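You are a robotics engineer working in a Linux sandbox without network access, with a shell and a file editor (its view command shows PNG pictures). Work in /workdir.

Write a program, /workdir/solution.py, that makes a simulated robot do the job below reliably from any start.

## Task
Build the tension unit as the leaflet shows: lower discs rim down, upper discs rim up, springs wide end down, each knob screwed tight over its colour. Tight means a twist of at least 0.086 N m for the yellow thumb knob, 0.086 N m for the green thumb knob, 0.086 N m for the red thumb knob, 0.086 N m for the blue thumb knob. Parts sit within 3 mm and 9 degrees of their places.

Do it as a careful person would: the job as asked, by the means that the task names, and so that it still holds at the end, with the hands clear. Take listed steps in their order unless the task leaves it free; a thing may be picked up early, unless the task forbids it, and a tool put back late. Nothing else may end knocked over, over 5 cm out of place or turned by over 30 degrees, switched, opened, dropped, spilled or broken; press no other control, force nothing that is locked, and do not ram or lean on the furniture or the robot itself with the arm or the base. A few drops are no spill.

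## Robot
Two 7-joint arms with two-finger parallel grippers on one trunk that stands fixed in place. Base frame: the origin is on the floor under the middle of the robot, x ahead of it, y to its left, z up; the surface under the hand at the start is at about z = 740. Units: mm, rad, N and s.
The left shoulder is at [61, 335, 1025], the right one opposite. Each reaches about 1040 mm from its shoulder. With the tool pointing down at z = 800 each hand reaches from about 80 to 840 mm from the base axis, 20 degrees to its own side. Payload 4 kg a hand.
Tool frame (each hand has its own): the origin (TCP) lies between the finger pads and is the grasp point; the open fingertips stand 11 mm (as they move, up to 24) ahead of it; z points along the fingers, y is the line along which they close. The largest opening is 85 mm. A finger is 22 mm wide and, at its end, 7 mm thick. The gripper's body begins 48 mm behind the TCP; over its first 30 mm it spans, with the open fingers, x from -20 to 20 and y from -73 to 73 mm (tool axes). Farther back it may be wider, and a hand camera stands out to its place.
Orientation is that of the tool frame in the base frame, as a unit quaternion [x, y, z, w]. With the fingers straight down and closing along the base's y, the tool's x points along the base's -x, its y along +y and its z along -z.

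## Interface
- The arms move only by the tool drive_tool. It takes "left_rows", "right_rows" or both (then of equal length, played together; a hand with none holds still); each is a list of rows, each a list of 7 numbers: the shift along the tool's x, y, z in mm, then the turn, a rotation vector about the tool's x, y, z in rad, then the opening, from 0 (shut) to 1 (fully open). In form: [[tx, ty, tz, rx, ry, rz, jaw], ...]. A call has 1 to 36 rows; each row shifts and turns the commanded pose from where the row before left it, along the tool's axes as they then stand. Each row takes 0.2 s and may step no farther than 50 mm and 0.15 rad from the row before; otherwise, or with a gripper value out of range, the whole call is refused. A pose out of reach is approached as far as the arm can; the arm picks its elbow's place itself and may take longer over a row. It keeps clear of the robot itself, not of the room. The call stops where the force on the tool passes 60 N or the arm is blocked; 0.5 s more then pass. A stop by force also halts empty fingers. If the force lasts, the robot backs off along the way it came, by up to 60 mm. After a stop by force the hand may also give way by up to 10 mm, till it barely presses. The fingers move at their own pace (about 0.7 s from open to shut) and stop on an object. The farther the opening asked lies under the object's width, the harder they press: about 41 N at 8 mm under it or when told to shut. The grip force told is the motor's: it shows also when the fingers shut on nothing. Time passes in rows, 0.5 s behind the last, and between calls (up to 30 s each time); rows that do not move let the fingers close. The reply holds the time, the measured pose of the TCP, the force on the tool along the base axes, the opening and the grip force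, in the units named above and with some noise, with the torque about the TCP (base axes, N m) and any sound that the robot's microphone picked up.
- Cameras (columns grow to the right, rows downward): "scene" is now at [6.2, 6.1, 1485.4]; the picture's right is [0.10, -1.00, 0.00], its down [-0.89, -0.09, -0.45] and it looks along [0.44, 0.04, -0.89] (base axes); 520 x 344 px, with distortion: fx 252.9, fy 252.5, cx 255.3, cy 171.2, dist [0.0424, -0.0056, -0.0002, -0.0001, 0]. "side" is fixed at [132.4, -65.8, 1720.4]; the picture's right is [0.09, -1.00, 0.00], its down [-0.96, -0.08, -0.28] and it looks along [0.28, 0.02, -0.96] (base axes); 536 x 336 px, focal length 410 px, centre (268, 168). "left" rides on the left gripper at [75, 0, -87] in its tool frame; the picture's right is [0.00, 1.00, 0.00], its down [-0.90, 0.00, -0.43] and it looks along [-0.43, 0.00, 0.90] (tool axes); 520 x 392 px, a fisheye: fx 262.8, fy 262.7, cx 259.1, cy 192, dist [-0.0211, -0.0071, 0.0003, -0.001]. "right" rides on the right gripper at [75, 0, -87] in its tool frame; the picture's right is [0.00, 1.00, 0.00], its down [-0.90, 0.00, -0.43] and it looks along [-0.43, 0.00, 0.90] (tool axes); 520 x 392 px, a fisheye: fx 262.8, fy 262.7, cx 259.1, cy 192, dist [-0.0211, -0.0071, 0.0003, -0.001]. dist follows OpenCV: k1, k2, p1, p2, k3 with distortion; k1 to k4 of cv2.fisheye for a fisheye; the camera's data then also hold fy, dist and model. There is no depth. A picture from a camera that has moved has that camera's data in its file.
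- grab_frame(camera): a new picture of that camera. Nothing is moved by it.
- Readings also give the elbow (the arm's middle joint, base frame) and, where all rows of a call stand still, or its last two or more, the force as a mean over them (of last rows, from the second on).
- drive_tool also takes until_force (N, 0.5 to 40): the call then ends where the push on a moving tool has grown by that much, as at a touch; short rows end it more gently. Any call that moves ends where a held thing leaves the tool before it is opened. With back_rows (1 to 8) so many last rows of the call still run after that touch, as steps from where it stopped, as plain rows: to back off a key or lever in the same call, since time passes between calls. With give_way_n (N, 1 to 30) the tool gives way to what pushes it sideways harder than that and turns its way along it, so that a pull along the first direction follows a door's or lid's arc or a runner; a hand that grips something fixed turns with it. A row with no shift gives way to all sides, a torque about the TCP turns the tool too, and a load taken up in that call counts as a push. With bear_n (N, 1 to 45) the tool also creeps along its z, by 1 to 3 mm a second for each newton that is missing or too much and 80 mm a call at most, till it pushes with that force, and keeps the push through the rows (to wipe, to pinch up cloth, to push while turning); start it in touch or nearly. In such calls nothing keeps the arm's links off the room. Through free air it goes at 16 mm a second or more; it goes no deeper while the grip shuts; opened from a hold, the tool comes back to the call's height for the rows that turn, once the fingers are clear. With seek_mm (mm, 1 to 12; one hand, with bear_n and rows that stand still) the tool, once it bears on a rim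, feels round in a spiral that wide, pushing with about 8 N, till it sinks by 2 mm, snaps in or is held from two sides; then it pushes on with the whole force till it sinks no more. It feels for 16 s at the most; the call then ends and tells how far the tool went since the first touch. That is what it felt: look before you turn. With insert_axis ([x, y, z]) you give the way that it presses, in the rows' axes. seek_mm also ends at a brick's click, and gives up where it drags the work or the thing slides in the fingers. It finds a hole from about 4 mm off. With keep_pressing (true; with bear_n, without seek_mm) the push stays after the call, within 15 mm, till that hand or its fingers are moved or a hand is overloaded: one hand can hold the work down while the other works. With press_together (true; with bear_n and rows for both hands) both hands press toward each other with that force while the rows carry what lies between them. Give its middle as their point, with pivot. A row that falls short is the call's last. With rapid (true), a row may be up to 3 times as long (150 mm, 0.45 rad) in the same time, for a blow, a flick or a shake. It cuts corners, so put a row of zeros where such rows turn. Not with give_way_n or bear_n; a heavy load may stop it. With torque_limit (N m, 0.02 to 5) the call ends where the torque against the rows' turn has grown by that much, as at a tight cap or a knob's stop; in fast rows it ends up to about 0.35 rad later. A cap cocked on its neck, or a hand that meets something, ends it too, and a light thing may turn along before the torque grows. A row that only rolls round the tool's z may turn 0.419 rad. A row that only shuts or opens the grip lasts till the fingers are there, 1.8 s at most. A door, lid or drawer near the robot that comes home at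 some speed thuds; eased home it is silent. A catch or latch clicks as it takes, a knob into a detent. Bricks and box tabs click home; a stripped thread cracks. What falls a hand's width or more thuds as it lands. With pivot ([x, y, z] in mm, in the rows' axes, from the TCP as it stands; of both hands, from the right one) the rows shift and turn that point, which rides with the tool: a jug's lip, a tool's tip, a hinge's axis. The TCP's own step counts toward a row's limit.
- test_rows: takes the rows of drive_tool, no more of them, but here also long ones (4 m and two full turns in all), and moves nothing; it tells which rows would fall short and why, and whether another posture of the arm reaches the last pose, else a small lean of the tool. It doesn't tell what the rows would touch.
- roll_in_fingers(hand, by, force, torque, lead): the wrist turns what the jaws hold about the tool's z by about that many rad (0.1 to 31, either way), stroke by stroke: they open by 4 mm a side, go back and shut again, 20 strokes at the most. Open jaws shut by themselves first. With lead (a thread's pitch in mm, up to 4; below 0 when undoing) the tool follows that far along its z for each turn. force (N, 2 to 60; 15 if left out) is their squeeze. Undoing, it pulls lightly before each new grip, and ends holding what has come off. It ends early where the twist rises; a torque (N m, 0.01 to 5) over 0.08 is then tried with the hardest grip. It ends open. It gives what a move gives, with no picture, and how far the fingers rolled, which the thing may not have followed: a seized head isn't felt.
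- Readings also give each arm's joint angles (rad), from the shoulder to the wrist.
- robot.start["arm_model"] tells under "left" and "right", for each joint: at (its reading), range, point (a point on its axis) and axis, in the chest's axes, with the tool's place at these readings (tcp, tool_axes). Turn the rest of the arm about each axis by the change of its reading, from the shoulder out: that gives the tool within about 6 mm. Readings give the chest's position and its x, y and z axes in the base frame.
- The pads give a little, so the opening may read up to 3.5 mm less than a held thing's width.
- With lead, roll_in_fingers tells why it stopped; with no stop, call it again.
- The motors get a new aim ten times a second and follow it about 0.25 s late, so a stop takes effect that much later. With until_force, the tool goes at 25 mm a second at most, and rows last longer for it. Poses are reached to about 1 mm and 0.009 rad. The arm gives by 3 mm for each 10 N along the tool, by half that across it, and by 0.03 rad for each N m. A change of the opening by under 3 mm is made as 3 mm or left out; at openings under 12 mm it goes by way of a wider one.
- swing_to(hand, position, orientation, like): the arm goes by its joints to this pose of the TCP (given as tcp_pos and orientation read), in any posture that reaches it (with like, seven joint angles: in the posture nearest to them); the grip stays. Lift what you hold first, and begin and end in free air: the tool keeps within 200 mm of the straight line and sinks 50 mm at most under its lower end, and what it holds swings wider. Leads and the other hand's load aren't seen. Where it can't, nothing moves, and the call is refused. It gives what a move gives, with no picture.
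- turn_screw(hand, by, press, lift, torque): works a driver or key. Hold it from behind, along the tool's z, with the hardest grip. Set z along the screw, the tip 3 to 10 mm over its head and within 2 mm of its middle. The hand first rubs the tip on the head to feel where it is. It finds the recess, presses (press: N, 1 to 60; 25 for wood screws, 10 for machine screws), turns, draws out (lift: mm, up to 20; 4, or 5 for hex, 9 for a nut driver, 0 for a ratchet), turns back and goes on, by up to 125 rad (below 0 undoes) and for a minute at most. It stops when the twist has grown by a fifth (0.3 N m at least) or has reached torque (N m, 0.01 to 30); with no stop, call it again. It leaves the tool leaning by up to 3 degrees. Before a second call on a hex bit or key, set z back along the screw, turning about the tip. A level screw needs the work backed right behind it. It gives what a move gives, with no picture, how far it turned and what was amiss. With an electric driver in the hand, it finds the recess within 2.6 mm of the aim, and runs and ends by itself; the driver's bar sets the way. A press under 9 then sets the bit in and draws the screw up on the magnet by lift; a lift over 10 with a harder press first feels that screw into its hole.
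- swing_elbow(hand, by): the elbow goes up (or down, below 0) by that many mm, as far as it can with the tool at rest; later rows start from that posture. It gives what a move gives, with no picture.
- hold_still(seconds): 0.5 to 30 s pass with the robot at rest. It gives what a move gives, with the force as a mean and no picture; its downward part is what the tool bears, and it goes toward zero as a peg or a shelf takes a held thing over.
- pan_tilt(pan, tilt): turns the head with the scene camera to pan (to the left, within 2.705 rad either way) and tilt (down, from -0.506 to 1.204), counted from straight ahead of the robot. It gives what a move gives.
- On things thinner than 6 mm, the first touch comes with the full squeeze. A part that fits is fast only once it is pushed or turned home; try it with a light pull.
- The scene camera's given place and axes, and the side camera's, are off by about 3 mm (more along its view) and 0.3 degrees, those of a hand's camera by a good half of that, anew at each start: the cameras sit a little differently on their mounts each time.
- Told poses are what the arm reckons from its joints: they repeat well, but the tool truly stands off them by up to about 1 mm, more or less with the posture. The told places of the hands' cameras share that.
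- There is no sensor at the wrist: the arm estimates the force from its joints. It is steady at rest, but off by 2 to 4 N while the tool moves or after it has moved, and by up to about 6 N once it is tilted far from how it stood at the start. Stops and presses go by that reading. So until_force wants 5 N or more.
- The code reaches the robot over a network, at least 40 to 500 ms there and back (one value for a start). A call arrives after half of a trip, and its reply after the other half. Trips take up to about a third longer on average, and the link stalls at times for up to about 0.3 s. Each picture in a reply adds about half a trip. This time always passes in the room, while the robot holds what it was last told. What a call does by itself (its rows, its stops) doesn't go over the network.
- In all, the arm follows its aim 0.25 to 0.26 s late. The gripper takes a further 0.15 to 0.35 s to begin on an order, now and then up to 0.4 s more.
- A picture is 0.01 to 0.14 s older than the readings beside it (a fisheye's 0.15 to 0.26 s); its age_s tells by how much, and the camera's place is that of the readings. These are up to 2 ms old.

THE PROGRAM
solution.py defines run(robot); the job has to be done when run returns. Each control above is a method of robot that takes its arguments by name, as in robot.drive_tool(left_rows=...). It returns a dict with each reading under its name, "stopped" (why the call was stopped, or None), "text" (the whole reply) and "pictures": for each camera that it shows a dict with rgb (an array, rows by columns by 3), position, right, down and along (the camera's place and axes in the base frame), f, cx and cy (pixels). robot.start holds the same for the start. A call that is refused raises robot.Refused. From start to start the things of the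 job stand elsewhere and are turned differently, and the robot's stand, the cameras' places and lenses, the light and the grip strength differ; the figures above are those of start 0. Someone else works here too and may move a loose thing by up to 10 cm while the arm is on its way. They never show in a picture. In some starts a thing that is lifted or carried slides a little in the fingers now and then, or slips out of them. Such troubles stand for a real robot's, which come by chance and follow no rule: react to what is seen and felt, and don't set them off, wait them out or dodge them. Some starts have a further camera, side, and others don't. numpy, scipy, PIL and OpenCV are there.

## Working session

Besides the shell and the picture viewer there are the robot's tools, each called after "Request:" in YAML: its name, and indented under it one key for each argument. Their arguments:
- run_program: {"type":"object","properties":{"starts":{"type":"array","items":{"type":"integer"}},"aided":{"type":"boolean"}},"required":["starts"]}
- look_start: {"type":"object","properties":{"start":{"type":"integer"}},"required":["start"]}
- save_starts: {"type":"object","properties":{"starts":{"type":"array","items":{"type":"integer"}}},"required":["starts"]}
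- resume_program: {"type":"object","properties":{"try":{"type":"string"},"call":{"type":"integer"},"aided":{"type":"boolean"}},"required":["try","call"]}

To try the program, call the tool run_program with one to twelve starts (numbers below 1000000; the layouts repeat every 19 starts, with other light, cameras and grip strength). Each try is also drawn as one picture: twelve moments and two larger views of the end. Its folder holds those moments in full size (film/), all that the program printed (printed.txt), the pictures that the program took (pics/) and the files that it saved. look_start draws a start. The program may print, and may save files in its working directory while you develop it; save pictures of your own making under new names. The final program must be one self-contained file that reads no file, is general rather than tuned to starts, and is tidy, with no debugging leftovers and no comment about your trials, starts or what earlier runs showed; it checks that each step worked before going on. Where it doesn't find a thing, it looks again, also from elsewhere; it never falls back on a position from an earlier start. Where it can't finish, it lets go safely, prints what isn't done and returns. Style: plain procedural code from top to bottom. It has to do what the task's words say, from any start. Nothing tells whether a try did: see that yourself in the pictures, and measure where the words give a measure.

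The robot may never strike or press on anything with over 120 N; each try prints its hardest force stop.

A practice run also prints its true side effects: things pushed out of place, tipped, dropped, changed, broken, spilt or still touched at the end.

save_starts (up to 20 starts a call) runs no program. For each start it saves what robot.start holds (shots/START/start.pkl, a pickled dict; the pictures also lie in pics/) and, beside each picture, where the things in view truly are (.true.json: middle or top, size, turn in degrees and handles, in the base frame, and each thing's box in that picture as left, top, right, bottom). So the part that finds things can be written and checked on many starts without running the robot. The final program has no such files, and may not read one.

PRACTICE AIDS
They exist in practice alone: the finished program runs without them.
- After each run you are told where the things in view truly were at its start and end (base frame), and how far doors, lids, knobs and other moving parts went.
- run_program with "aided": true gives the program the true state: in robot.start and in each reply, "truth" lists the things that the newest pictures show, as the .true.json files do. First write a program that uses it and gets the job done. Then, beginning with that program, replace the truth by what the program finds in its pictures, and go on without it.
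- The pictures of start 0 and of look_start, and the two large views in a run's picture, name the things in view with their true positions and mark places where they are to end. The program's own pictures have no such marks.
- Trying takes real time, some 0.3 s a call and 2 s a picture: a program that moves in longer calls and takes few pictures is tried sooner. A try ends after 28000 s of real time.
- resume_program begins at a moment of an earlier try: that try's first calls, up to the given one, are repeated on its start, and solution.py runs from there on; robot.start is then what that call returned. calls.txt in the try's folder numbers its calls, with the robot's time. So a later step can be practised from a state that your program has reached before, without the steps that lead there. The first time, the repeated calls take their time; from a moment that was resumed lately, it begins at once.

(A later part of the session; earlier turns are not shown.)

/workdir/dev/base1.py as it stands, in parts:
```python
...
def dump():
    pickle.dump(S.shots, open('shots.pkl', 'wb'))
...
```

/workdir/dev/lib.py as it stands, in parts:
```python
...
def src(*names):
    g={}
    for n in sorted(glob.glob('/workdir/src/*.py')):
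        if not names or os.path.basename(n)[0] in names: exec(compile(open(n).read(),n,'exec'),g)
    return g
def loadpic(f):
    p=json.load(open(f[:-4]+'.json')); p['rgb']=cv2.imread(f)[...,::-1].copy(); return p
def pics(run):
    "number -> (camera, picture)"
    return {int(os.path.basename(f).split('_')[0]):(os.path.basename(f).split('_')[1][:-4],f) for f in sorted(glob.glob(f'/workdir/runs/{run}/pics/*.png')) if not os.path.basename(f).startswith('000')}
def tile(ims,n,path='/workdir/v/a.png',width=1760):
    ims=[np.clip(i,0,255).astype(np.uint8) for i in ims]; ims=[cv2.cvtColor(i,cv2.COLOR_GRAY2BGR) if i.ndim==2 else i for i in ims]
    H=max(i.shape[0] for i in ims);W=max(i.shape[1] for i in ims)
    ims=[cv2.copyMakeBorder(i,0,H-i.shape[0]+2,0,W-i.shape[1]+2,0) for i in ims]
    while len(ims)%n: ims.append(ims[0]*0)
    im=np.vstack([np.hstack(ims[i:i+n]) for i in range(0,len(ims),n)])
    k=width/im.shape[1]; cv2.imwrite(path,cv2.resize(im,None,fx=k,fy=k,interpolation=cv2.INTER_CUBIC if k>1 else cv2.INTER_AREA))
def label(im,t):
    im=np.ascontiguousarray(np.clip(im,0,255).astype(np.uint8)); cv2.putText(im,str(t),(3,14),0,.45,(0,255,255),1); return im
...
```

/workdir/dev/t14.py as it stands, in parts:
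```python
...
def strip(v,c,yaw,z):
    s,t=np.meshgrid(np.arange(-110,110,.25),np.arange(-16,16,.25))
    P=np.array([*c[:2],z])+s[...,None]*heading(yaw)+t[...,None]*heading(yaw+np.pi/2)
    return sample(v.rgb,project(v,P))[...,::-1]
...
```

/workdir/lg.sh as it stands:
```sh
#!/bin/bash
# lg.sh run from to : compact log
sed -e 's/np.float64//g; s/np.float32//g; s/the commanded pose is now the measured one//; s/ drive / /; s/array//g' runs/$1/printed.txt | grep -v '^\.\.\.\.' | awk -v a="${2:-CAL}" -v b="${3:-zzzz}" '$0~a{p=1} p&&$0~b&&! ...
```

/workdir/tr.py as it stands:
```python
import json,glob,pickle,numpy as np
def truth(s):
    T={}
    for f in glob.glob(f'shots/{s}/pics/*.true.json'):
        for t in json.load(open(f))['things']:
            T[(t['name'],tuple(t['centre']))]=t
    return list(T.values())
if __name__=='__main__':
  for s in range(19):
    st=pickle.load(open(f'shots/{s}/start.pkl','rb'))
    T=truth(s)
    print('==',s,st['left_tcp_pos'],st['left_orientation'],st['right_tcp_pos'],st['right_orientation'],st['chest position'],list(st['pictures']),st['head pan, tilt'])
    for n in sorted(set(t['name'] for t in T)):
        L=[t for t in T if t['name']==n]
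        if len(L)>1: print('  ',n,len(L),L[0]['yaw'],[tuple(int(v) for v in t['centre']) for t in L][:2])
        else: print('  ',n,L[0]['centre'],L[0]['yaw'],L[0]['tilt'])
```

```bash
cd /workdir && grep -l roll_in dev/*.py runs/*/printed.txt runs/*/calls.txt; grep -h -i "roll_" runs/*/printed.txt | cut -c1-420 | head -40; ls runs/015_start4; python tr.py | sed -n '/== 4 /,/== 5 /p'
```

```text
dev/e4.py
runs/006_start0/calls.txt
runs/007_start0/calls.txt
runs/008_start0/calls.txt
calls.txt
film
film.png
pics
printed.txt
solution.py
== 4 [449.2, 98.2, 1047.4] [0.0, 1.0, 0.0, 0.0] [474.9, -264.7, 1067.1] [0.0, 1.0, 0.0, 0.0] [-0.0, 0.1, 1025.0] ['scene', 'right', 'left', 'side'] [0.384, 1.026]
   eyelet bar [410.0, 131.0, 750.0] -70.0 0
   green thumb knob [367.0, -33.0, 749.0] -175.0 0
   red thumb knob [599.0, -156.0, 749.0] 44.0 0
   tension disc 8 96.0 [(397, 290, 758), (392, 339, 761)]
   tension spring 4 99.0 [(346, -92, 746), (431, -102, 757)]
   yellow thumb knob [479.0, -156.0, 757.0] -95.0 0
== 5 [433.9, 153.8, 1104.6] [-0.001, 1.0, 0.001, 0.0] [478.4, -258.3, 1060.2] [-0.002, 1.0, 0.001, 0.002] [0.1, -0.2, 1024.9] ['scene', 'right', 'left', 'side'] [0.503, 1.11]
```

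```bash
cd /workdir && cat dev/e4.py; cat dev/e5.py; grep -n roll_ runs/006_start0/calls.txt | cut -c1-300; grep -n -i -A3 "roll" runs/006_start0/printed.txt | cut -c1-400 | head -60
```

```text
def run(robot):
    h='right'
    S.robot=robot
    S.last=robot.hold_still(seconds=.5); robot.start.update(S.last); init(robot); S.jaw[h]=0
    xy=(517,16)
    try:
        rep(h,'start')
        for k in range(8):
            S.last=robot.roll_in_fingers(hand=h,by=6.28,lead=1.0,torque=0.12); rep(h,'roll'); shot(h,'roll'); tr('knob',xy); tr('spring',xy)
    finally: dump()
def run(robot):
    h='right'
    S.robot=robot
    S.last=robot.hold_still(seconds=.5); robot.start.update(S.last); init(robot)
    xy=(517,16)
    def ky():
        return [ (t['yaw'],t['foot_top_z']) for t in S.last['truth'] if 'green' in t['name']]
    try:
        print(S.last['text'])
        grip(h,0)
        S.last=robot.drive_tool(right_rows=[[0,0,0,0,0,-.1,0]]*5)
        for k in range(60):
            S.last=robot.drive_tool(right_rows=[[0,0,0,0,0,.03,0]]+[[0,0,0,0,0,0,0]]*3); L=S.last
            extra=[l for l in L['text'].split('\n') if not l.startswith(('t:','left','right','chest','head'))]
            print(k,round(.03*(k+1)-.5,2),L[h+'_ft_torque'][2],L[h+'_wrist_force'][2],L[h+'_opening'],extra,ky(),np.degrees(np.arctan2(*(-pose(h)[1][[1,0],0]))).round(1))
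    finally: dump()
127:127 174.8 s roll_in_fingers
129:129 207.0 s roll_in_fingers
131:131 239.4 s roll_in_fingers
133:133 271.9 s roll_in_fingers
135:135 305.3 s roll_in_fingers
137:137 337.2 s roll_in_fingers
139:139 349.7 s roll_in_fingers
141:141 361.8 s roll_in_fingers
2:roll right [517.   15.9 828.6] dcmd [ 0.3 -0.3 -1.3] [   -6.29     9.41 -3139.57] t 174.8 F [-0.7, -1.8, 0.8] T [0.17, -0.24, 0.0] op 35.9 0.2 None ['fingers rolled: 6.283', 'strokes: 3']
3-   TRUTH {'name': 'green thumb knob', 'centre': [517.0, 16.0, 811.0], 'size': [26.0, 24.0, 18.0], 'yaw': -179.0, 'tilt': 0, 'foot_top_z': [802.0, 820.0]}
4-   TRUTH {'name': 'tension spring', 'centre': [517.0, 15.0, 788.0], 'size': [15.0, 15.0, 18.0], 'yaw': -86.0, 'tilt': 0, 'foot_top_z': [779.0, 797.0]}
5:roll right [517.4  15.8 828.3] dcmd [ 0.7 -0.4 -1.6] [   -9.47    21.97 -3141.5 ] t 207.0 F [-1.7, 0.7, -0.5] T [-0.24, -0.35, 0.04] op 35.5 0.2 None ['fingers rolled: 6.283', 'strokes: 4']
6-   TRUTH {'name': 'green thumb knob', 'centre': [517.0, 16.0, 810.0], 'size': [26.0, 24.0, 18.0], 'yaw': -180.0, 'tilt': 0, 'foot_top_z': [801.0, 819.0]}
7-   TRUTH {'name': 'tension spring', 'centre': [517.0, 15.0, 788.0], 'size': [15.0, 15.0, 18.0], 'yaw': -86.0, 'tilt': 0, 'foot_top_z': [779.0, 797.0]}
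8:roll right [517.2  15.7 827.5] dcmd [ 0.5 -0.5 -2.4] [   -9.49    31.39 -3141.42] t 239.4 F [0.8, -0.8, 0.0] T [0.08, -0.02, -0.08] op 35.9 0.0 None ['fingers rolled: 6.283', 'strokes: 4']
9-   TRUTH {'name': 'green thumb knob', 'centre': [517.0, 16.0, 809.0], 'size': [26.0, 24.0, 18.0], 'yaw': -180.0, 'tilt': 0, 'foot_top_z': [800.0, 818.0]}
10-   TRUTH {'name': 'tension spring', 'centre': [517.0, 15.0, 788.0], 'size': [15.0, 15.0, 18.0], 'yaw': -86.0, 'tilt': 0, 'foot_top_z': [779.0, 797.0]}
11:roll right [517.   15.6 827.5] dcmd [ 0.3 -0.6 -2.4] [  12.63  -34.51 3139.39] t 271.9 F [-0.4, -2.0, 0.1] T [0.26, -0.17, 0.06] op 35.5 0.1 None ['fingers rolled: 6.283', 'strokes: 4']
12-   TRUTH {'name': 'green thumb knob', 'centre': [517.0, 16.0, 808.0], 'size': [26.0, 24.0, 18.0], 'yaw': -180.0, 'tilt': 0, 'foot_top_z': [799.0, 817.0]}
13-   TRUTH {'name': 'tension spring', 'centre': [517.0, 15.0, 788.0], 'size': [15.0, 15.0, 18.0], 'yaw': -86.0, 'tilt': 0, 'foot_top_z': [779.0, 797.0]}
14:roll right [516.7  15.4 827.1] dcmd [ 0.  -0.8 -2.8] [  -12.64    37.67 -3141.33] t 305.3 F [1.8, -1.7, 0.6] T [0.1, 0.19, -0.05] op 35.5 0.0 None ['fingers rolled: 6.283', 'strokes: 4']
15-   TRUTH {'name': 'green thumb knob', 'centre': [517.0, 16.0, 807.0], 'size': [26.0, 24.0, 18.0], 'yaw': -180.0, 'tilt': 0, 'foot_top_z': [798.0, 816.0]}
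16-   TRUTH {'name': 'tension spring', 'centre': [517.0, 15.0, 788.0], 'size': [15.0, 15.0, 18.0], 'yaw': -86.0, 'tilt': 0, 'foot_top_z': [779.0, 797.0]}
17:roll right [517.3  15.6 826.9] dcmd [ 0.6 -0.6 -3. ] [  -18.94    47.08 -3141.17] t 337.2 F [0.0, -1.2, 2.5] T [0.1, -0.05, 0.07] op 35.5 0.1 None ['fingers rolled: 6.283', 'strokes: 4']
18-   TRUTH {'name': 'green thumb knob', 'centre': [517.0, 16.0, 806.0], 'size': [26.0, 24.0, 18.0], 'yaw': -180.0, 'tilt': 0, 'foot_top_z': [797.0, 815.0]}
19-   TRUTH {'name': 'tension spring', 'centre': [517.0, 15.0, 788.0], 'size': [15.0, 15.0, 18.0], 'yaw': -86.0, 'tilt': 0, 'foot_top_z': [779.0, 797.0]}
20:roll right [517.2  15.6 827. ] dcmd [ 0.5 -0.6 -2.9] [  23.86  -32.24 2914.94] t 349.7 F [-1.6, -2.1, 0.7] T [0.21, -0.4, 0.04] op 35.5 0.1 the twist at the wrist rose to the torque asked for ['fingers rolled: 0.035', 'strokes: 2', 'stopped: the twist at the wrist rose to the torque asked for']
21-   TRUTH {'name': 'green thumb knob', 'centre': [517.0, 16.0, 806.0], 'size': [26.0, 24.0, 18.0], 'yaw': 166.0, 'tilt': 0, 'foot_top_z': [797.0, 815.0]}
22-   TRUTH {'name': 'tension spring', 'centre': [517.0, 15.0, 788.0], 'size': [15.0, 15.0, 18.0], 'yaw': -86.0, 'tilt': 0, 'foot_top_z': [779.0, 797.0]}
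23:roll right [517.3  15.7 827.1] dcmd [ 0.6 -0.5 -2.8] [  26.58  -29.02 2880.72] t 361.8 F [1.1, -2.8, -0.8] T [0.26, 0.13, 0.08] op 35.5 0.0 the twist at the wrist rose to the torque asked for ['fingers rolled: 0.035', 'strokes: 2', 'stopped: the twist at the wrist rose to the torque asked for']
24-   TRUTH {'name': 'green thumb knob', 'centre': [517.0, 16.0, 806.0], 'size': [26.0, 24.0, 18.0], 'yaw': 164.0, 'tilt': 0, 'foot_top_z': [797.0, 815.0]}
25-   TRUTH {'name': 'tension spring', 'centre': [517.0, 15.0, 788.0], 'size': [15.0, 15.0, 18.0], 'yaw': -86.0, 'tilt': 0, 'foot_top_z': [779.0, 797.0]}
```

```bash
cd /workdir && W=200 ./lg.sh 015_start4 "STEP green knob" "zzz" | grep -v "n=1  " | cut -c1-190
```

```text
STEP green knob
   hands [(13.9, 'left', True), (10.4, 'right', True)]
   #262 t=534.4 r n=36  [443.4, 46.7, 854.1] yaw -0.709 z(-0.001 0.009) op 38.0 g 0.1 F [0.5, 2.3, -0.3] Tz -0.06 q7 1.71 
   #263 t=537.9 r n=14  [419.3, 8.4, 854.0] yaw 0.656 z(-0.004 0.005) op 38.0 g 0.0 F [0.6, 2.4, 0.8] Tz -0.07 q7 2.859 
   #264 pic right t=None
   near (([-2., -4.,  0.]), 0.94)
   #265 t=539.5 r n=3  [368.1, -32.0, 854.0] yaw 0.656 z(-0.002 0.006) op 38.0 g 0.2 F [-0.6, 2.6, 0.1] Tz -0.01 q7 2.801 
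   #266 pic right t=None
   near (([-2., -2.,  0.]), 0.94)
   fit green [367.06 -32.76 748.95] [0. 0. 1.] misfit 0.007 moved [ 1.42  0.37 -3.06]
   plan namespace(cost=(1.7249999999999999), pose=([367.06, -32.76, 766.45,   0.66,   0.  ,   0.  ]), pitch=(0.0), offset=([ 0. ,  0. , 17.5]), direct=True)
   #267 t=541.7 r n=4  [367.0, -32.9, 795.7] yaw 0.656 z(-0.001 -0.004) op 38.0 g 0.0 F [-0.8, 1.8, -0.3] Tz 0.08 q7 2.737 
   #268 t=543.6 r n=6 {'until_force': 12} [367.6, -33.7, 766.5] yaw 0.656 z(0.001 -0.004) op 38.0 g 0.1 F [-0.6, 3.1, -2.0] Tz 0.09 q7 2.707 
   #270 t=548.3 r n=13  [517.2, 116.7, 840.2] yaw -0.249 z(0.002 -0.000) op 24.1 g 31.7 F [-1.0, 2.2, -1.6] Tz 0.2 q7 2.082 
   hook over
   #271 pic right t=None
   #272 t=550.0 r n=3  [516.7, 116.6, 840.1] yaw 0.587 z(0.003 0.003) op 24.1 g 31.8 F [1.2, 1.0, -1.6] Tz -0.02 q7 2.649 
   #273 t=551.6 r n=4 {'until_force': 8} [516.7, 116.1, 829.8] yaw 0.587 z(0.003 0.003) op 24.1 g 32.5 F [-0.2, 1.8, 0.7] Tz 0.04 q7 2.644 ['stopped in row 4 (right hand): the force on the t
   #274 t=552.8 r n=2 {'until_force': 8} [516.7, 116.1, 829.8] yaw 0.587 z(0.003 0.003) op 24.1 g 31.9 F [0.1, 2.0, 0.3] Tz 0.03 q7 2.644 ['stopped in row 2 (right hand): the force on the to
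   #276 t=560.0 r n=14 {'torque_limit': 0.3} [516.6, 116.1, 829.1] yaw 1.310 z(0.002 0.007) op 24.1 g 32.0 F [-1.3, -0.1, 2.3] Tz 0.06 q7 -2.122 
   #277 t=561.1 r n=2 {'until_force': 12} [516.6, 116.2, 829.1] yaw 1.310 z(0.001 0.006) op 24.1 g 31.2 F [1.3, 2.2, -8.8] Tz 0.05 q7 -2.122 
   #280 t=569.6 r n=13  [517.0, 116.2, 833.1] yaw 0.070 z(0.004 0.006) op 32.8 g 0.0 F [0.3, 2.2, -1.2] Tz -0.02 q7 1.976 
   #282 t=575.6 r n=12 {'torque_limit': 0.18} [516.7, 116.4, 831.7] yaw 1.455 z(0.002 0.004) op 23.5 g 31.3 F [1.3, 0.9, -1.0] Tz -0.01 q7 -1.983 
   turned 3.957 [-0.3, 0.09, -0.01]
   #284 t=581.8 r n=12  [517.1, 116.0, 831.2] yaw 0.078 z(0.004 0.000) op 32.8 g 0.0 F [0.7, 2.3, -1.3] Tz -0.03 q7 1.974 
   #286 t=590.9 r n=12 {'torque_limit': 0.18} [516.8, 115.9, 831.3] yaw 1.466 z(0.004 0.001) op 24.1 g 31.6 F [-0.7, 3.4, -0.2] Tz 0.02 q7 -2.009 
   turned 7.942 [-0.53, 0.0, 0.02]
   #288 t=597.1 r n=13  [517.1, 115.9, 831.3] yaw 0.110 z(0.006 0.004) op 32.8 g 0.0 F [-0.7, 1.6, -1.6] Tz 0.06 q7 2.023 
   #290 t=603.2 r n=13 {'torque_limit': 0.18} [517.0, 116.2, 829.6] yaw 1.450 z(0.005 0.007) op 24.4 g 32.7 F [-0.5, 0.3, 1.4] Tz -0.08 q7 -1.974 
   turned 11.937000000000001 [-0.24, 0.04, -0.08]
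   #292 t=609.3 r n=12  [517.5, 115.3, 829.2] yaw 0.066 z(0.004 0.008) op 33.1 g 0.1 F [2.3, 1.7, 0.9] Tz -0.06 q7 2.0 
   #294 t=617.5 r n=12 {'torque_limit': 0.18} [516.7, 116.2, 828.7] yaw 1.421 z(0.003 0.003) op 24.9 g 32.5 F [0.4, 2.2, 1.7] Tz -0.09 q7 -2.037 
   turned 15.972000000000001 [-0.18, 0.16, -0.09]
   #296 t=623.6 r n=13  [517.2, 115.7, 828.3] yaw 0.094 z(0.004 0.006) op 33.6 g 0.2 F [-1.3, 2.0, -1.6] Tz -0.03 q7 1.976 
   #298 t=630.7 r n=12 {'torque_limit': 0.18} [516.7, 116.3, 827.3] yaw 1.476 z(0.003 0.006) op 24.9 g 31.9 F [1.9, 1.2, 1.7] Tz 0.08 q7 -1.972 
   turned 19.918 [-0.24, 0.28, 0.08]
   #300 t=637.3 r n=12  [516.9, 116.5, 826.8] yaw 0.088 z(0.004 0.006) op 33.6 g 0.0 F [1.2, 3.4, -0.2] Tz 0.1 q7 1.984 
   #302 t=644.1 r n=12 {'torque_limit': 0.18} [516.7, 116.2, 826.0] yaw 1.459 z(0.004 0.001) op 24.1 g 31.3 F [-1.1, 0.9, 0.6] Tz -0.05 q7 -1.991 
   turned 23.892 [-0.16, -0.12, -0.05]
   #304 t=650.1 r n=12  [516.6, 116.2, 825.1] yaw 0.088 z(0.004 0.000) op 32.8 g 0.0 F [0.1, 2.2, -3.3] Tz 0.09 q7 1.986 
   #306 t=654.8 r n=12 {'torque_limit': 0.18} [516.6, 116.0, 824.7] yaw -2.957 z(0.004 0.002) op 24.1 g 32.2 F [-0.7, 1.9, -0.9] Tz -0.04 q7 -0.393 ['stopped in row 9 (right hand): the torqu
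   turned 26.273 [-0.44, -0.17, -0.04]
   #307 t=655.7 r n=1 {'torque_limit': 0.1} [516.5, 116.0, 824.7] yaw -2.961 z(0.004 0.002) op 24.1 g 31.6 F [0.2, 3.8, 0.6] Tz 0.08 q7 -0.396 ['stopped in row 1 (right hand): the torque gre
STEP red knob
   hands [(26.6, 'left', True), (20.0, 'right', True)]
   #309 t=663.6 r n=29  [588.4, -215.9, 853.3] yaw -0.198 z(-0.006 0.001) op 38.0 g 0.0 F [-1.0, 2.6, -1.2] Tz 0.02 q7 2.536 
   #310 pic right t=None
   near (([-2.,  0.,  0.]), 0.94)
   #311 t=665.3 r n=3  [599.6, -157.1, 854.3] yaw -0.196 z(0.002 0.002) op 38.0 g 0.1 F [1.0, 1.4, -1.4] Tz 0.02 q7 2.449 
   #312 pic right t=None
   near (([-4.,  0.,  0.]), 0.94)
   fit red [ 598.34 -156.19  749.87] [0. 0. 1.] misfit 0.013 moved [ 2.7   0.93 -2.13]
   plan namespace(cost=(2.4195803916357645), pose=([ 598.34, -156.19,  767.37,    0.2 ,    0.  ,    0.  ]), pitch=(0.0), offset=([ 0. ,  0. , 17.5]), direct=True)
   #313 t=668.2 r n=7  [598.4, -155.6, 795.7] yaw 0.198 z(0.004 -0.004) op 38.0 g 0.1 F [0.2, 3.0, 0.2] Tz 0.02 q7 2.758 
   #314 t=670.1 r n=6 {'until_force': 12} [598.3, -156.7, 766.8] yaw 0.200 z(-0.004 -0.000) op 38.0 g 0.0 F [1.1, 0.9, -1.2] Tz -0.1 q7 2.752 
   #316 t=674.8 r n=13  [517.0, 64.4, 839.5] yaw -0.309 z(0.006 0.001) op 24.1 g 31.0 F [-0.4, 1.8, 0.7] Tz -0.12 q7 1.976 
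   hook over
   #317 pic right t=None
   #318 t=676.5 r n=3  [517.4, 63.9, 839.6] yaw 0.630 z(0.000 0.000) op 24.1 g 32.4 F [0.9, 2.2, -1.3] Tz -0.12 q7 2.574 
   #319 t=678.0 r n=4 {'until_force': 8} [516.2, 63.5, 830.0] yaw 0.628 z(-0.001 0.002) op 24.1 g 32.3 F [0.6, 1.9, -0.6] Tz -0.15 q7 2.566 ['stopped in row 4 (right hand): the force on the 
   #320 t=679.2 r n=2 {'until_force': 8} [516.2, 63.6, 830.0] yaw 0.628 z(-0.001 0.002) op 24.1 g 32.1 F [0.5, 1.7, -0.5] Tz -0.18 q7 2.567 ['stopped in row 2 (right hand): the force on the 
   #322 t=681.3 r n=14 {'torque_limit': 0.3} [516.1, 63.9, 829.9] yaw 0.200 z(-0.002 0.002) op 24.1 g 32.1 F [0.4, 1.3, 0.6] Tz -0.02 q7 2.281 ['stopped in row 2 (right hand): the torque gre
   #323 t=682.4 r n=2 {'until_force': 12} [516.1, 63.9, 830.0] yaw 0.202 z(-0.004 -0.000) op 24.1 g 31.8 F [3.3, 4.6, -9.5] Tz 0.01 q7 2.283 
   #326 t=686.0 r n=2  [516.8, 63.8, 836.0] yaw 0.838 z(-0.002 0.004) op 32.8 g 0.1 F [-0.1, 1.2, 1.0] Tz -0.03 q7 2.723 
   #328 t=692.9 r n=14 {'torque_limit': 0.18} [516.8, 63.7, 834.8] yaw 1.475 z(0.005 0.007) op 23.2 g 31.5 F [3.9, 0.6, -1.9] Tz -0.09 q7 -1.78 
   turned 4.499 [0.03, -0.02, -0.09]
   #330 t=698.5 r n=12  [515.9, 64.1, 834.8] yaw -0.096 z(0.000 0.004) op 32.5 g 0.2 F [-0.6, 2.6, -2.4] Tz -0.09 q7 1.78 
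   #332 t=703.3 r n=12 {'torque_limit': 0.18} [517.5, 64.5, 834.3] yaw -2.700 z(0.005 0.005) op 24.4 g 31.9 F [1.3, 1.5, -0.7] Tz 0.05 q7 -0.168 ['stopped in row 7 (right hand): the torque g
   turned 6.443999999999999 [-0.15, 0.02, 0.05]
   #333 t=704.2 r n=1 {'torque_limit': 0.1} [517.6, 64.2, 834.2] yaw -3.100 z(0.004 0.006) op 24.4 g 31.9 F [-1.2, 0.3, -1.3] Tz 0.0 q7 -0.403 
   #335 t=709.1 r n=9  [517.4, 64.2, 834.6] yaw 0.222 z(0.007 0.007) op 33.6 g 0.1 F [-2.4, 0.4, -1.2] Tz 0.01 q7 2.152 
   #337 t=715.5 r n=13 {'torque_limit': 0.18} [516.8, 64.3, 833.5] yaw 1.431 z(0.005 0.010) op 24.1 g 31.8 F [-4.4, -2.1, 1.4] Tz -0.09 q7 -1.841 
   turned 10.669999999999998 [-0.12, -0.14, -0.09]
   #339 t=721.9 r n=12  [518.2, 64.2, 833.5] yaw -0.086 z(0.006 0.008) op 32.8 g 0.0 F [-1.0, 1.7, -0.8] Tz -0.04 q7 1.785 
   #341 t=727.8 r n=12 {'torque_limit': 0.18} [516.8, 65.0, 832.5] yaw 1.490 z(0.006 0.008) op 24.4 g 31.6 F [-2.2, 1.2, -1.9] Tz 0.12 q7 -1.822 
   turned 14.276999999999997 [-0.08, 0.04, 0.12]
   #343 t=733.8 r n=12  [517.9, 64.2, 832.0] yaw -0.050 z(0.006 0.008) op 33.1 g 0.0 F [-0.3, 1.6, -1.6] Tz 0.06 q7 1.854 
   #345 t=739.6 r n=12 {'torque_limit': 0.18} [516.7, 65.0, 831.4] yaw 1.452 z(0.005 0.010) op 23.2 g 31.9 F [-2.0, 2.9, 1.5] Tz 0.02 q7 -1.822 
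   turned 17.955999999999996 [-0.42, -0.11, 0.02]
   #347 t=745.5 r n=12  [517.6, 63.7, 830.5] yaw -0.086 z(0.002 0.008) op 32.5 g 0.1 F [-0.2, 1.1, -0.9] Tz 0.02 q7 1.78 
   #349 t=751.4 r n=12 {'torque_limit': 0.18} [516.8, 64.3, 829.6] yaw 1.487 z(0.006 0.005) op 24.4 g 32.6 F [-4.9, -1.7, -1.1] Tz -0.06 q7 -1.861 
   turned 21.598999999999997 [-0.31, -0.07, -0.06]
   #351 t=758.1 r n=12  [517.9, 63.5, 829.1] yaw 0.000 z(0.006 0.004) op 33.6 g 0.1 F [-0.2, 0.7, -1.6] Tz -0.18 q7 1.854 
   #353 t=761.2 r n=12 {'torque_limit': 0.18} [517.6, 63.2, 829.3] yaw -0.917 z(-0.001 0.003) op 24.1 g 31.4 F [1.5, 0.7, -1.0] Tz 0.08 q7 1.227 ['stopped in row 4 (right hand): the torque g
   turned 22.223999999999997 [-0.35, 0.2, 0.08]
   #354 t=762.1 r n=1 {'torque_limit': 0.1} [517.3, 62.9, 829.2] yaw -1.317 z(-0.003 0.002) op 24.1 g 31.9 F [-0.2, 1.2, -1.0] Tz 0.06 q7 0.988 
   #356 t=765.8 r n=5  [517.8, 62.8, 829.3] yaw 0.624 z(-0.002 0.008) op 32.8 g 0.1 F [0.1, 1.2, -0.4] Tz -0.08 q7 2.524 
   #358 t=773.9 r n=14 {'torque_limit': 0.18} [516.8, 63.8, 828.6] yaw 1.455 z(-0.001 0.007) op 24.1 g 32.0 F [-3.4, 2.6, 0.6] Tz -0.09 q7 -1.838 
   turned 26.820999999999998 [-0.12, -0.12, -0.09]
   #360 t=779.6 r n=12  [517.9, 62.9, 827.5] yaw -0.074 z(-0.004 0.008) op 32.8 g 0.0 F [0.0, 2.8, -0.3] Tz -0.09 q7 1.796 
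   #362 t=783.2 r n=12 {'torque_limit': 0.18} [516.9, 63.0, 827.2] yaw -1.690 z(-0.001 0.004) op 24.4 g 31.7 F [-1.1, 2.1, -1.5] Tz -0.06 q7 0.691 ['stopped in row 5 (right hand): the torque
   turned 27.924 [-0.51, -0.14, -0.06]
   #363 t=784.2 r n=1 {'torque_limit': 0.1} [516.7, 63.1, 827.3] yaw -1.895 z(-0.004 0.005) op 24.4 g 32.0 F [1.0, 3.3, -1.1] Tz -0.11 q7 0.576 ['stopped in row 1 (right hand): the torque gr
STEP blue knob
   hands [(30.6, 'left', True), (21.3, 'right', True)]
   #365 t=789.2 r n=13  [461.8, -204.0, 852.9] yaw -0.962 z(0.000 0.000) op 38.3 g 0.1 F [-1.0, 1.8, -3.4] Tz 0.08 q7 1.733 
   #366 pic right t=None
   near (([2., 0., 0.]), 0.95)
   #367 t=790.8 r n=3  [425.1, -150.8, 854.3] yaw -0.962 z(0.002 -0.001) op 38.3 g 0.1 F [-0.7, 3.1, -1.2] Tz -0.05 q7 1.573 
   #368 pic right t=None
   near (([ 2., -2.,  0.]), 0.92)
   fit blue [ 425.96 -151.56  758.37] [0. 0. 1.] misfit 0.007 moved [-1.68  1.56  6.37]
   plan namespace(cost=(4.455), pose=([ 425.96, -151.56,  775.87,   -1.61,    0.  ,    0.  ]), pitch=(0.0), offset=([ 0. ,  0. , 17.5]), direct=True)
   #369 t=794.2 r n=9  [425.6, -151.5, 797.9] yaw -1.608 z(-0.004 0.001) op 38.3 g 0.0 F [-0.5, 1.9, -1.1] Tz -0.05 q7 1.061 
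   #370 t=795.8 r n=5 {'until_force': 12} [426.0, -151.7, 775.8] yaw -1.605 z(-0.001 0.001) op 38.3 g 0.2 F [-1.1, 2.7, -1.6] Tz 0.11 q7 1.058 
   #372 t=801.0 r n=16  [517.3, 11.8, 840.4] yaw -0.251 z(0.010 0.003) op 24.1 g 31.9 F [-0.4, 2.3, -1.6] Tz -0.04 q7 2.018 
   hook over
   #373 pic right t=None
   #374 t=802.5 r n=3  [517.1, 11.7, 840.2] yaw 0.651 z(0.004 -0.001) op 24.1 g 32.2 F [-2.1, 1.9, -1.5] Tz -0.01 q7 2.557 
   #375 t=804.0 r n=4 {'until_force': 8} [516.3, 11.8, 830.9] yaw 0.649 z(0.004 -0.001) op 24.1 g 31.4 F [-1.2, 1.6, -0.3] Tz 0.01 q7 2.55 ['stopped in row 4 (right hand): the force on the t
   #376 t=805.2 r n=2 {'until_force': 8} [516.3, 11.8, 830.9] yaw 0.649 z(0.006 0.002) op 24.1 g 31.6 F [-1.3, 2.0, -0.9] Tz 0.01 q7 2.55 ['stopped in row 2 (right hand): the force on the to
   #378 t=811.3 r n=14 {'torque_limit': 0.3} [516.7, 11.9, 830.0] yaw 1.458 z(0.004 0.004) op 23.5 g 31.8 F [-2.8, 0.8, 1.9] Tz 0.08 q7 -1.763 
   #379 t=812.3 r n=2 {'until_force': 12} [516.7, 12.0, 830.0] yaw 1.460 z(0.001 -0.001) op 23.5 g 31.7 F [0.5, 2.8, -10.0] Tz 0.06 q7 -1.765 
   #382 t=820.2 r n=12  [516.8, 12.4, 834.0] yaw -0.146 z(0.005 0.012) op 32.8 g 0.0 F [-0.5, 2.7, -1.7] Tz -0.06 q7 1.773 
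   #384 t=826.0 r n=12 {'torque_limit': 0.18} [516.6, 11.5, 833.1] yaw 1.439 z(0.008 0.007) op 24.4 g 31.9 F [-0.9, -1.2, 2.2] Tz -0.05 q7 -1.751 
   turned 3.521 [-0.05, -0.3, -0.05]
   #386 t=831.7 r n=12  [517.1, 11.3, 832.9] yaw -0.170 z(0.005 0.010) op 33.6 g 0.2 F [-1.7, 0.5, -2.0] Tz -0.18 q7 1.754 
   #388 t=839.6 r n=12 {'torque_limit': 0.18} [516.7, 12.1, 832.1] yaw 1.458 z(0.009 0.008) op 23.5 g 31.7 F [1.3, 1.2, -0.3] Tz 0.03 q7 -1.721 ['stopped in row 12 (right hand): the torque g
   turned 6.993 [-0.14, -0.07, 0.03]
   #389 t=840.7 r n=1 {'torque_limit': 0.1} [516.6, 12.0, 832.1] yaw 1.059 z(0.010 0.011) op 23.5 g 31.8 F [-0.4, 1.0, -3.1] Tz 0.0 q7 -2.019 
   #391 t=846.6 r n=13  [517.2, 11.3, 832.2] yaw -0.285 z(0.010 0.011) op 32.8 g 0.0 F [1.1, 1.3, -1.3] Tz -0.02 q7 1.569 
   #393 t=852.3 r n=11 {'torque_limit': 0.18} [516.7, 12.3, 831.5] yaw 1.507 z(0.009 0.011) op 23.5 g 31.6 F [-0.2, 1.9, 0.0] Tz -0.08 q7 -1.634 
   turned 10.494 [-0.04, 0.26, -0.08]
   #395 t=858.0 r n=12  [517.4, 11.7, 830.3] yaw -0.222 z(0.011 0.011) op 32.8 g 0.1 F [-1.2, 0.0, -0.6] Tz -0.02 q7 1.686 
   #397 t=864.3 r n=12 {'torque_limit': 0.18} [516.7, 11.9, 831.0] yaw 1.455 z(0.009 0.016) op 23.5 g 32.0 F [-3.2, 1.5, 2.6] Tz -0.08 q7 -1.724 
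   turned 13.902 [-0.3, -0.41, -0.08]
   #399 t=870.2 r n=12  [516.4, 11.7, 830.5] yaw -0.182 z(0.007 0.013) op 32.8 g 0.0 F [0.4, 2.7, -2.1] Tz -0.02 q7 1.749 
   #401 t=876.1 r n=12 {'torque_limit': 0.18} [516.5, 11.8, 829.6] yaw 1.433 z(0.011 0.015) op 24.9 g 31.9 F [-1.8, 1.5, 0.6] Tz -0.05 q7 -1.758 
   turned 17.407 [-0.16, -0.18, -0.05]
   #403 t=881.8 r n=12  [517.6, 11.7, 828.5] yaw -0.170 z(0.007 0.011) op 33.6 g 0.0 F [0.3, 1.3, -0.8] Tz 0.01 q7 1.709 
   #405 t=887.4 r n=12 {'torque_limit': 0.18} [516.7, 12.3, 828.0] yaw 1.480 z(0.009 0.011) op 23.5 g 32.2 F [-1.4, 0.2, -2.2] Tz -0.08 q7 -1.691 
   turned 20.807000000000002 [0.16, -0.23, -0.08]
   #407 t=893.1 r n=12  [517.3, 12.0, 827.7] yaw -0.188 z(0.007 0.007) op 32.8 g 0.1 F [-1.2, 1.2, 0.3] Tz -0.05 q7 1.667 
   #409 t=899.1 r n=12 {'torque_limit': 0.18} [516.5, 12.0, 827.0] yaw 1.702 z(0.011 0.012) op 24.1 g 32.0 F [-1.1, 4.1, -2.0] Tz -0.13 q7 -1.52 ['stopped in row 12 (right hand): the torque 
   turned 23.994000000000003 [-0.55, -0.18, -0.13]
   #410 t=900.0 r n=1 {'torque_limit': 0.1} [516.5, 11.9, 827.1] yaw 1.630 z(0.010 0.013) op 23.5 g 32.2 F [-1.3, 2.7, 0.5] Tz -0.12 q7 -1.567 ['stopped in row 1 (right hand): the torque gre
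ALL DONE
   #412 t=908.0 r n=30  [292.1, -590.9, 1009.6] yaw -1.443 z(-0.002 0.004) op 32.8 g 0.1 F [-0.4, 2.8, -1.3] Tz -0.01 q7 2.628 
cpu 38.9
```

```bash
cd /workdir && cat >> dev/lib.py <<'EOF'
import re
def loadrun(run,g):
    "entries: dict(step, call, hand, op, file, tag) in order, and per-hand (base, mount, cast)"
    P=pics(run); order=sorted(P); E=[]; step='survey'; op={'left':85,'right':85}; tag=None; cal={}
    for l in open(f'/workdir/runs/{run}/printed.txt'):
        if l.startswith('STEP'): step=l[5:].strip()
        if l.startswith('   hook'): tag=l.split()[1]
        m=re.match(r'\s+#(\d+) t=\S+ \S+ ([lr]) .* op (\S+)',l)
        if m: op[{'l':'left','r':'right'}[m[2]]]=float(m[3]); tag=None
        m=re.match(r'\s+#(\d+) pic (\S+)',l)
        if m:
            n=order[len(E)]; assert P[n][0]==m[2],(n,l)
            E.append(dict(step=step,call=int(m[1]),hand=m[2],op=op.get(m[2]),file=P[n][1],tag=tag))
    f=f'/workdir/dev/cal_{run}.pkl'
    if os.path.exists(f): return E,pickle.load(open(f,'rb'))
    for h in ('left','right'):
        ps=[loadpic(e['file']) for e in E if e['step']=='survey' and e['hand']==h]
        ms=sorted((g['spot_base'](g['make_view'](p)) for p in ps[:4]),key=lambda m:-m[0])
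        b,m=g['fit_base'](ps,np.median([b for _,b in ms[:3]],0))
        cal[h]=(b,m,g['colour_cast']([g['make_view'](p,m) for p in ps],b))
    pickle.dump(cal,open(f,'wb'))
    return E,cal
def getview(e,cal,g):
    b,m,c=cal[e['hand']]
    return g['classify'](g['make_view'](loadpic(e['file']),m),c,e['op'])
def crop(v,g,p,r=22,n=200,img=None):
    px=g['project'](v,p); size=r*v.focal[0]/np.linalg.norm(p-v.origin); st=np.linspace(-size,size,n)
    return g['sample'](v.rgb if img is None else img,np.stack(np.meshgrid(st,st),-1)+px)
EOF
for s in 0 4 7; do echo == $s; W=170 ./lg.sh 015_start$s "STEP spring at yellow" "STEP yellow knob" | grep -E "STEP|near|fit|pic|hook|MISSED|LOST" | head -48; done
```

```text
== 0
STEP spring at yellow
   #141 pic right t=None
   near (([ 2., -4.,  0.]), 0.88)
   #143 pic right t=None
   near (([-2.,  0.,  0.]), 0.89)
   fit spring [ 547.66 -189.76  757.39] [0. 0. 1.] misfit 0.060 moved [ 1.98 -1.14  5.39]
   hook over
   #148 pic right t=None
STEP spring at green
   #152 pic right t=None
   near (([0., 0., 0.]), 0.5)
   #154 pic right t=None
   near (([-2.,  0.,  0.]), 0.86)
   fit spring [ 444.69 -193.95  754.96] [0. 0. 1.] misfit 0.242 moved [3.   0.67 2.96]
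   hook over
   #159 pic right t=None
STEP spring at red
   #163 pic right t=None
   near (([-2.,  4.,  0.]), 0.53)
   #165 pic right t=None
   near (([-4.,  6.,  0.]), 0.86)
   fit spring [ 494.77 -190.71  753.81] [-0. -0. -1.] misfit 0.308 moved [ 1.09 -2.08  1.8 ]
   #167 pic right t=None
   near (([-2.,  0.,  0.]), 0.55)
   #169 pic right t=None
   near (([-4.,  2.,  0.]), 0.85)
   fit spring [ 390.72 -196.08  753.65] [-0. -0. -1.] misfit 0.297 moved [ 1.04 -1.45  1.65]
   #177 pic right t=None
   near (([4.  , 2.  , 2.65]), 0.62)
   #179 pic right t=None
   near (([0.  , 0.  , 2.65]), 0.65)
   fit spring [408.05 -11.28 747.43] [-0.72 -0.37 -0.59] misfit 0.154 moved [ 0.36 -0.66 -4.57]
   #188 pic right t=None
   near (([-80. ,  -6. ,   0.5]), 0.5)
   #190 pic right t=None
   near (([72., 10.,  0.]), 0.76)
   #192 pic right t=None
   near (([-72., -16.,   0.]), 0.53)
   #194 pic right t=None
   near (([ -6., -72.,   0.]), 0.4)
   #196 pic right t=None
   near (([   0., -114.,    0.]), 0.53)
   #198 pic right t=None
   near (([-74., -14.,   0.]), 0.53)
   #200 pic right t=None
   near (([74., 14.,  0.]), 0.68)
   #202 pic right t=None
   near (([-74., -12.,   0.]), 0.5)
== 4
STEP spring at yellow
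   #132 pic left t=None
   near (([-6., -2.,  0.]), 0.72)
   #134 pic left t=None
   near (([-2., -2.,  0.]), 0.7)
   fit spring [345.27 -91.59 747.55] [-0.96  0.14  0.24] misfit 0.187 moved [-2.37 -0.47 -4.46]
   hook over
   #139 pic left t=None
STEP spring at green
   #145 pic left t=None
   near (([-2.,  4.,  0.]), 0.44)
   #147 pic left t=None
   near (([-2.,  4.,  0.]), 0.9)
   fit spring [ 430.03 -101.64  755.42] [0. 0. 1.] misfit 0.281 moved [ 2.39 -2.52  3.41]
   hook over
   #152 pic left t=None
STEP spring at red
   #156 pic left t=None
   near (([-2.,  2.,  0.]), 0.43)
   #158 pic left t=None
   near (([0., 0., 0.]), 0.83)
   fit spring [ 481.8  -105.66  759.19] [0. 0. 1.] misfit 0.322 moved [0.16 1.47 7.19]
   #160 pic left t=None
   near (([-2.,  2.,  0.]), 0.9)
   #162 pic left t=None
   near (([-2.,  2.,  0.]), 0.87)
   fit spring [ 533.32 -109.44  757.95] [0. 0. 1.] misfit 0.062 moved [ 1.68 -0.32  5.95]
   hook over
   #167 pic left t=None
STEP spring at blue
   #171 pic left t=None
   #173 pic left t=None
   #175 pic left t=None
   #177 pic left t=None
   #179 pic left t=None
   near (([-2.,  8.,  0.]), 0.43)
   #181 pic left t=None
   near (([-2.,  8.,  0.]), 0.85)
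   fit spring [ 481.47 -105.56  756.3 ] [0. 0. 1.] misfit 0.308 moved [ 1.82 -2.44  4.29]
   #184 pic right t=None
   near None
   #186 pic right t=None
   #188 pic right t=None
   #190 pic right t=None
   #192 pic right t=None
   near (([0., 0., 0.]), 0.42)
   #194 pic right t=None
   near (([-2.,  0.,  0.]), 0.87)
== 7
STEP spring at yellow
   #135 pic left t=None
   near (([0., 0., 0.]), 0.54)
   #137 pic left t=None
   near (([-2.,  0.,  0.]), 0.84)
   fit spring [ 464.52 -130.31  757.22] [0. 0. 1.] misfit 0.218 moved [ 2.71 -0.05  5.24]
   hook over
   #142 pic left t=None
STEP spring at green
   #146 pic left t=None
   near (([48., -2.,  0.]), 0.78)
   #148 pic left t=None
   near (([-50.,   4.,   0.]), 0.77)
   #150 pic left t=None
   near (([-2.,  0.,  0.]), 0.4)
   #152 pic left t=None
   near (([-2., -2.,  0.]), 0.9)
   fit spring [ 516.33 -133.5   755.88] [0. 0. 1.] misfit 0.259 moved [0.53 2.75 3.9 ]
   hook over
   #157 pic left t=None
STEP spring at red
   #161 pic left t=None
   near (([-2.,  0.,  0.]), 0.92)
   #163 pic left t=None
   near (([0., 0., 0.]), 0.92)
   fit spring [ 619.68 -141.56  757.51] [0. 0. 1.] misfit 0.033 moved [-2.12  0.69  5.54]
   hook over
   #168 pic left t=None
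STEP spring at blue
   #172 pic left t=None
   #174 pic left t=None
   #176 pic left t=None
   #178 pic left t=None
   #180 pic left t=None
   near (([-2.,  2.,  0.]), 0.87)
   #182 pic left t=None
   near (([-2.,  4.,  0.]), 0.89)
   fit spring [ 567.9  -137.79  756.93] [0. 0. 1.] misfit 0.076 moved [ 2.1  -1.54  4.95]
   hook over
   #187 pic left t=None
```

```bash
cd /workdir && cat > dev/t23.py <<'EOF'
from lib import *
g=src()
ims=[]
for run,items in (('015_start0',[((141,143),(547.7,-189.8,757)),((152,154),(444.7,-194,757)),((163,165),(494.8,-190.7,757)),((177,179),(408,-11,747))]),('015_start4',[((132,134),(345,-91.6,747)),((145,147),(430,-101.6,757)),((156,158),(481.8,-105.7,757))]),('015_start7',[((135,137),(464.5,-130.3,757))])):
    E,cal=loadrun(run,g)
    for calls,p in items:
        for c in calls:
            e=[e for e in E if e['call']==c][0]; v=getview(e,cal,g); p=np.array(p,float)
            ims+=[label(crop(v,g,p)[...,::-1],f'{run[4:]} {c}'),crop(v,g,p,img=v.maps['metal'])*255]
tile(ims,8)
EOF
cd dev && python t23.py
```

```text
(no output)
```

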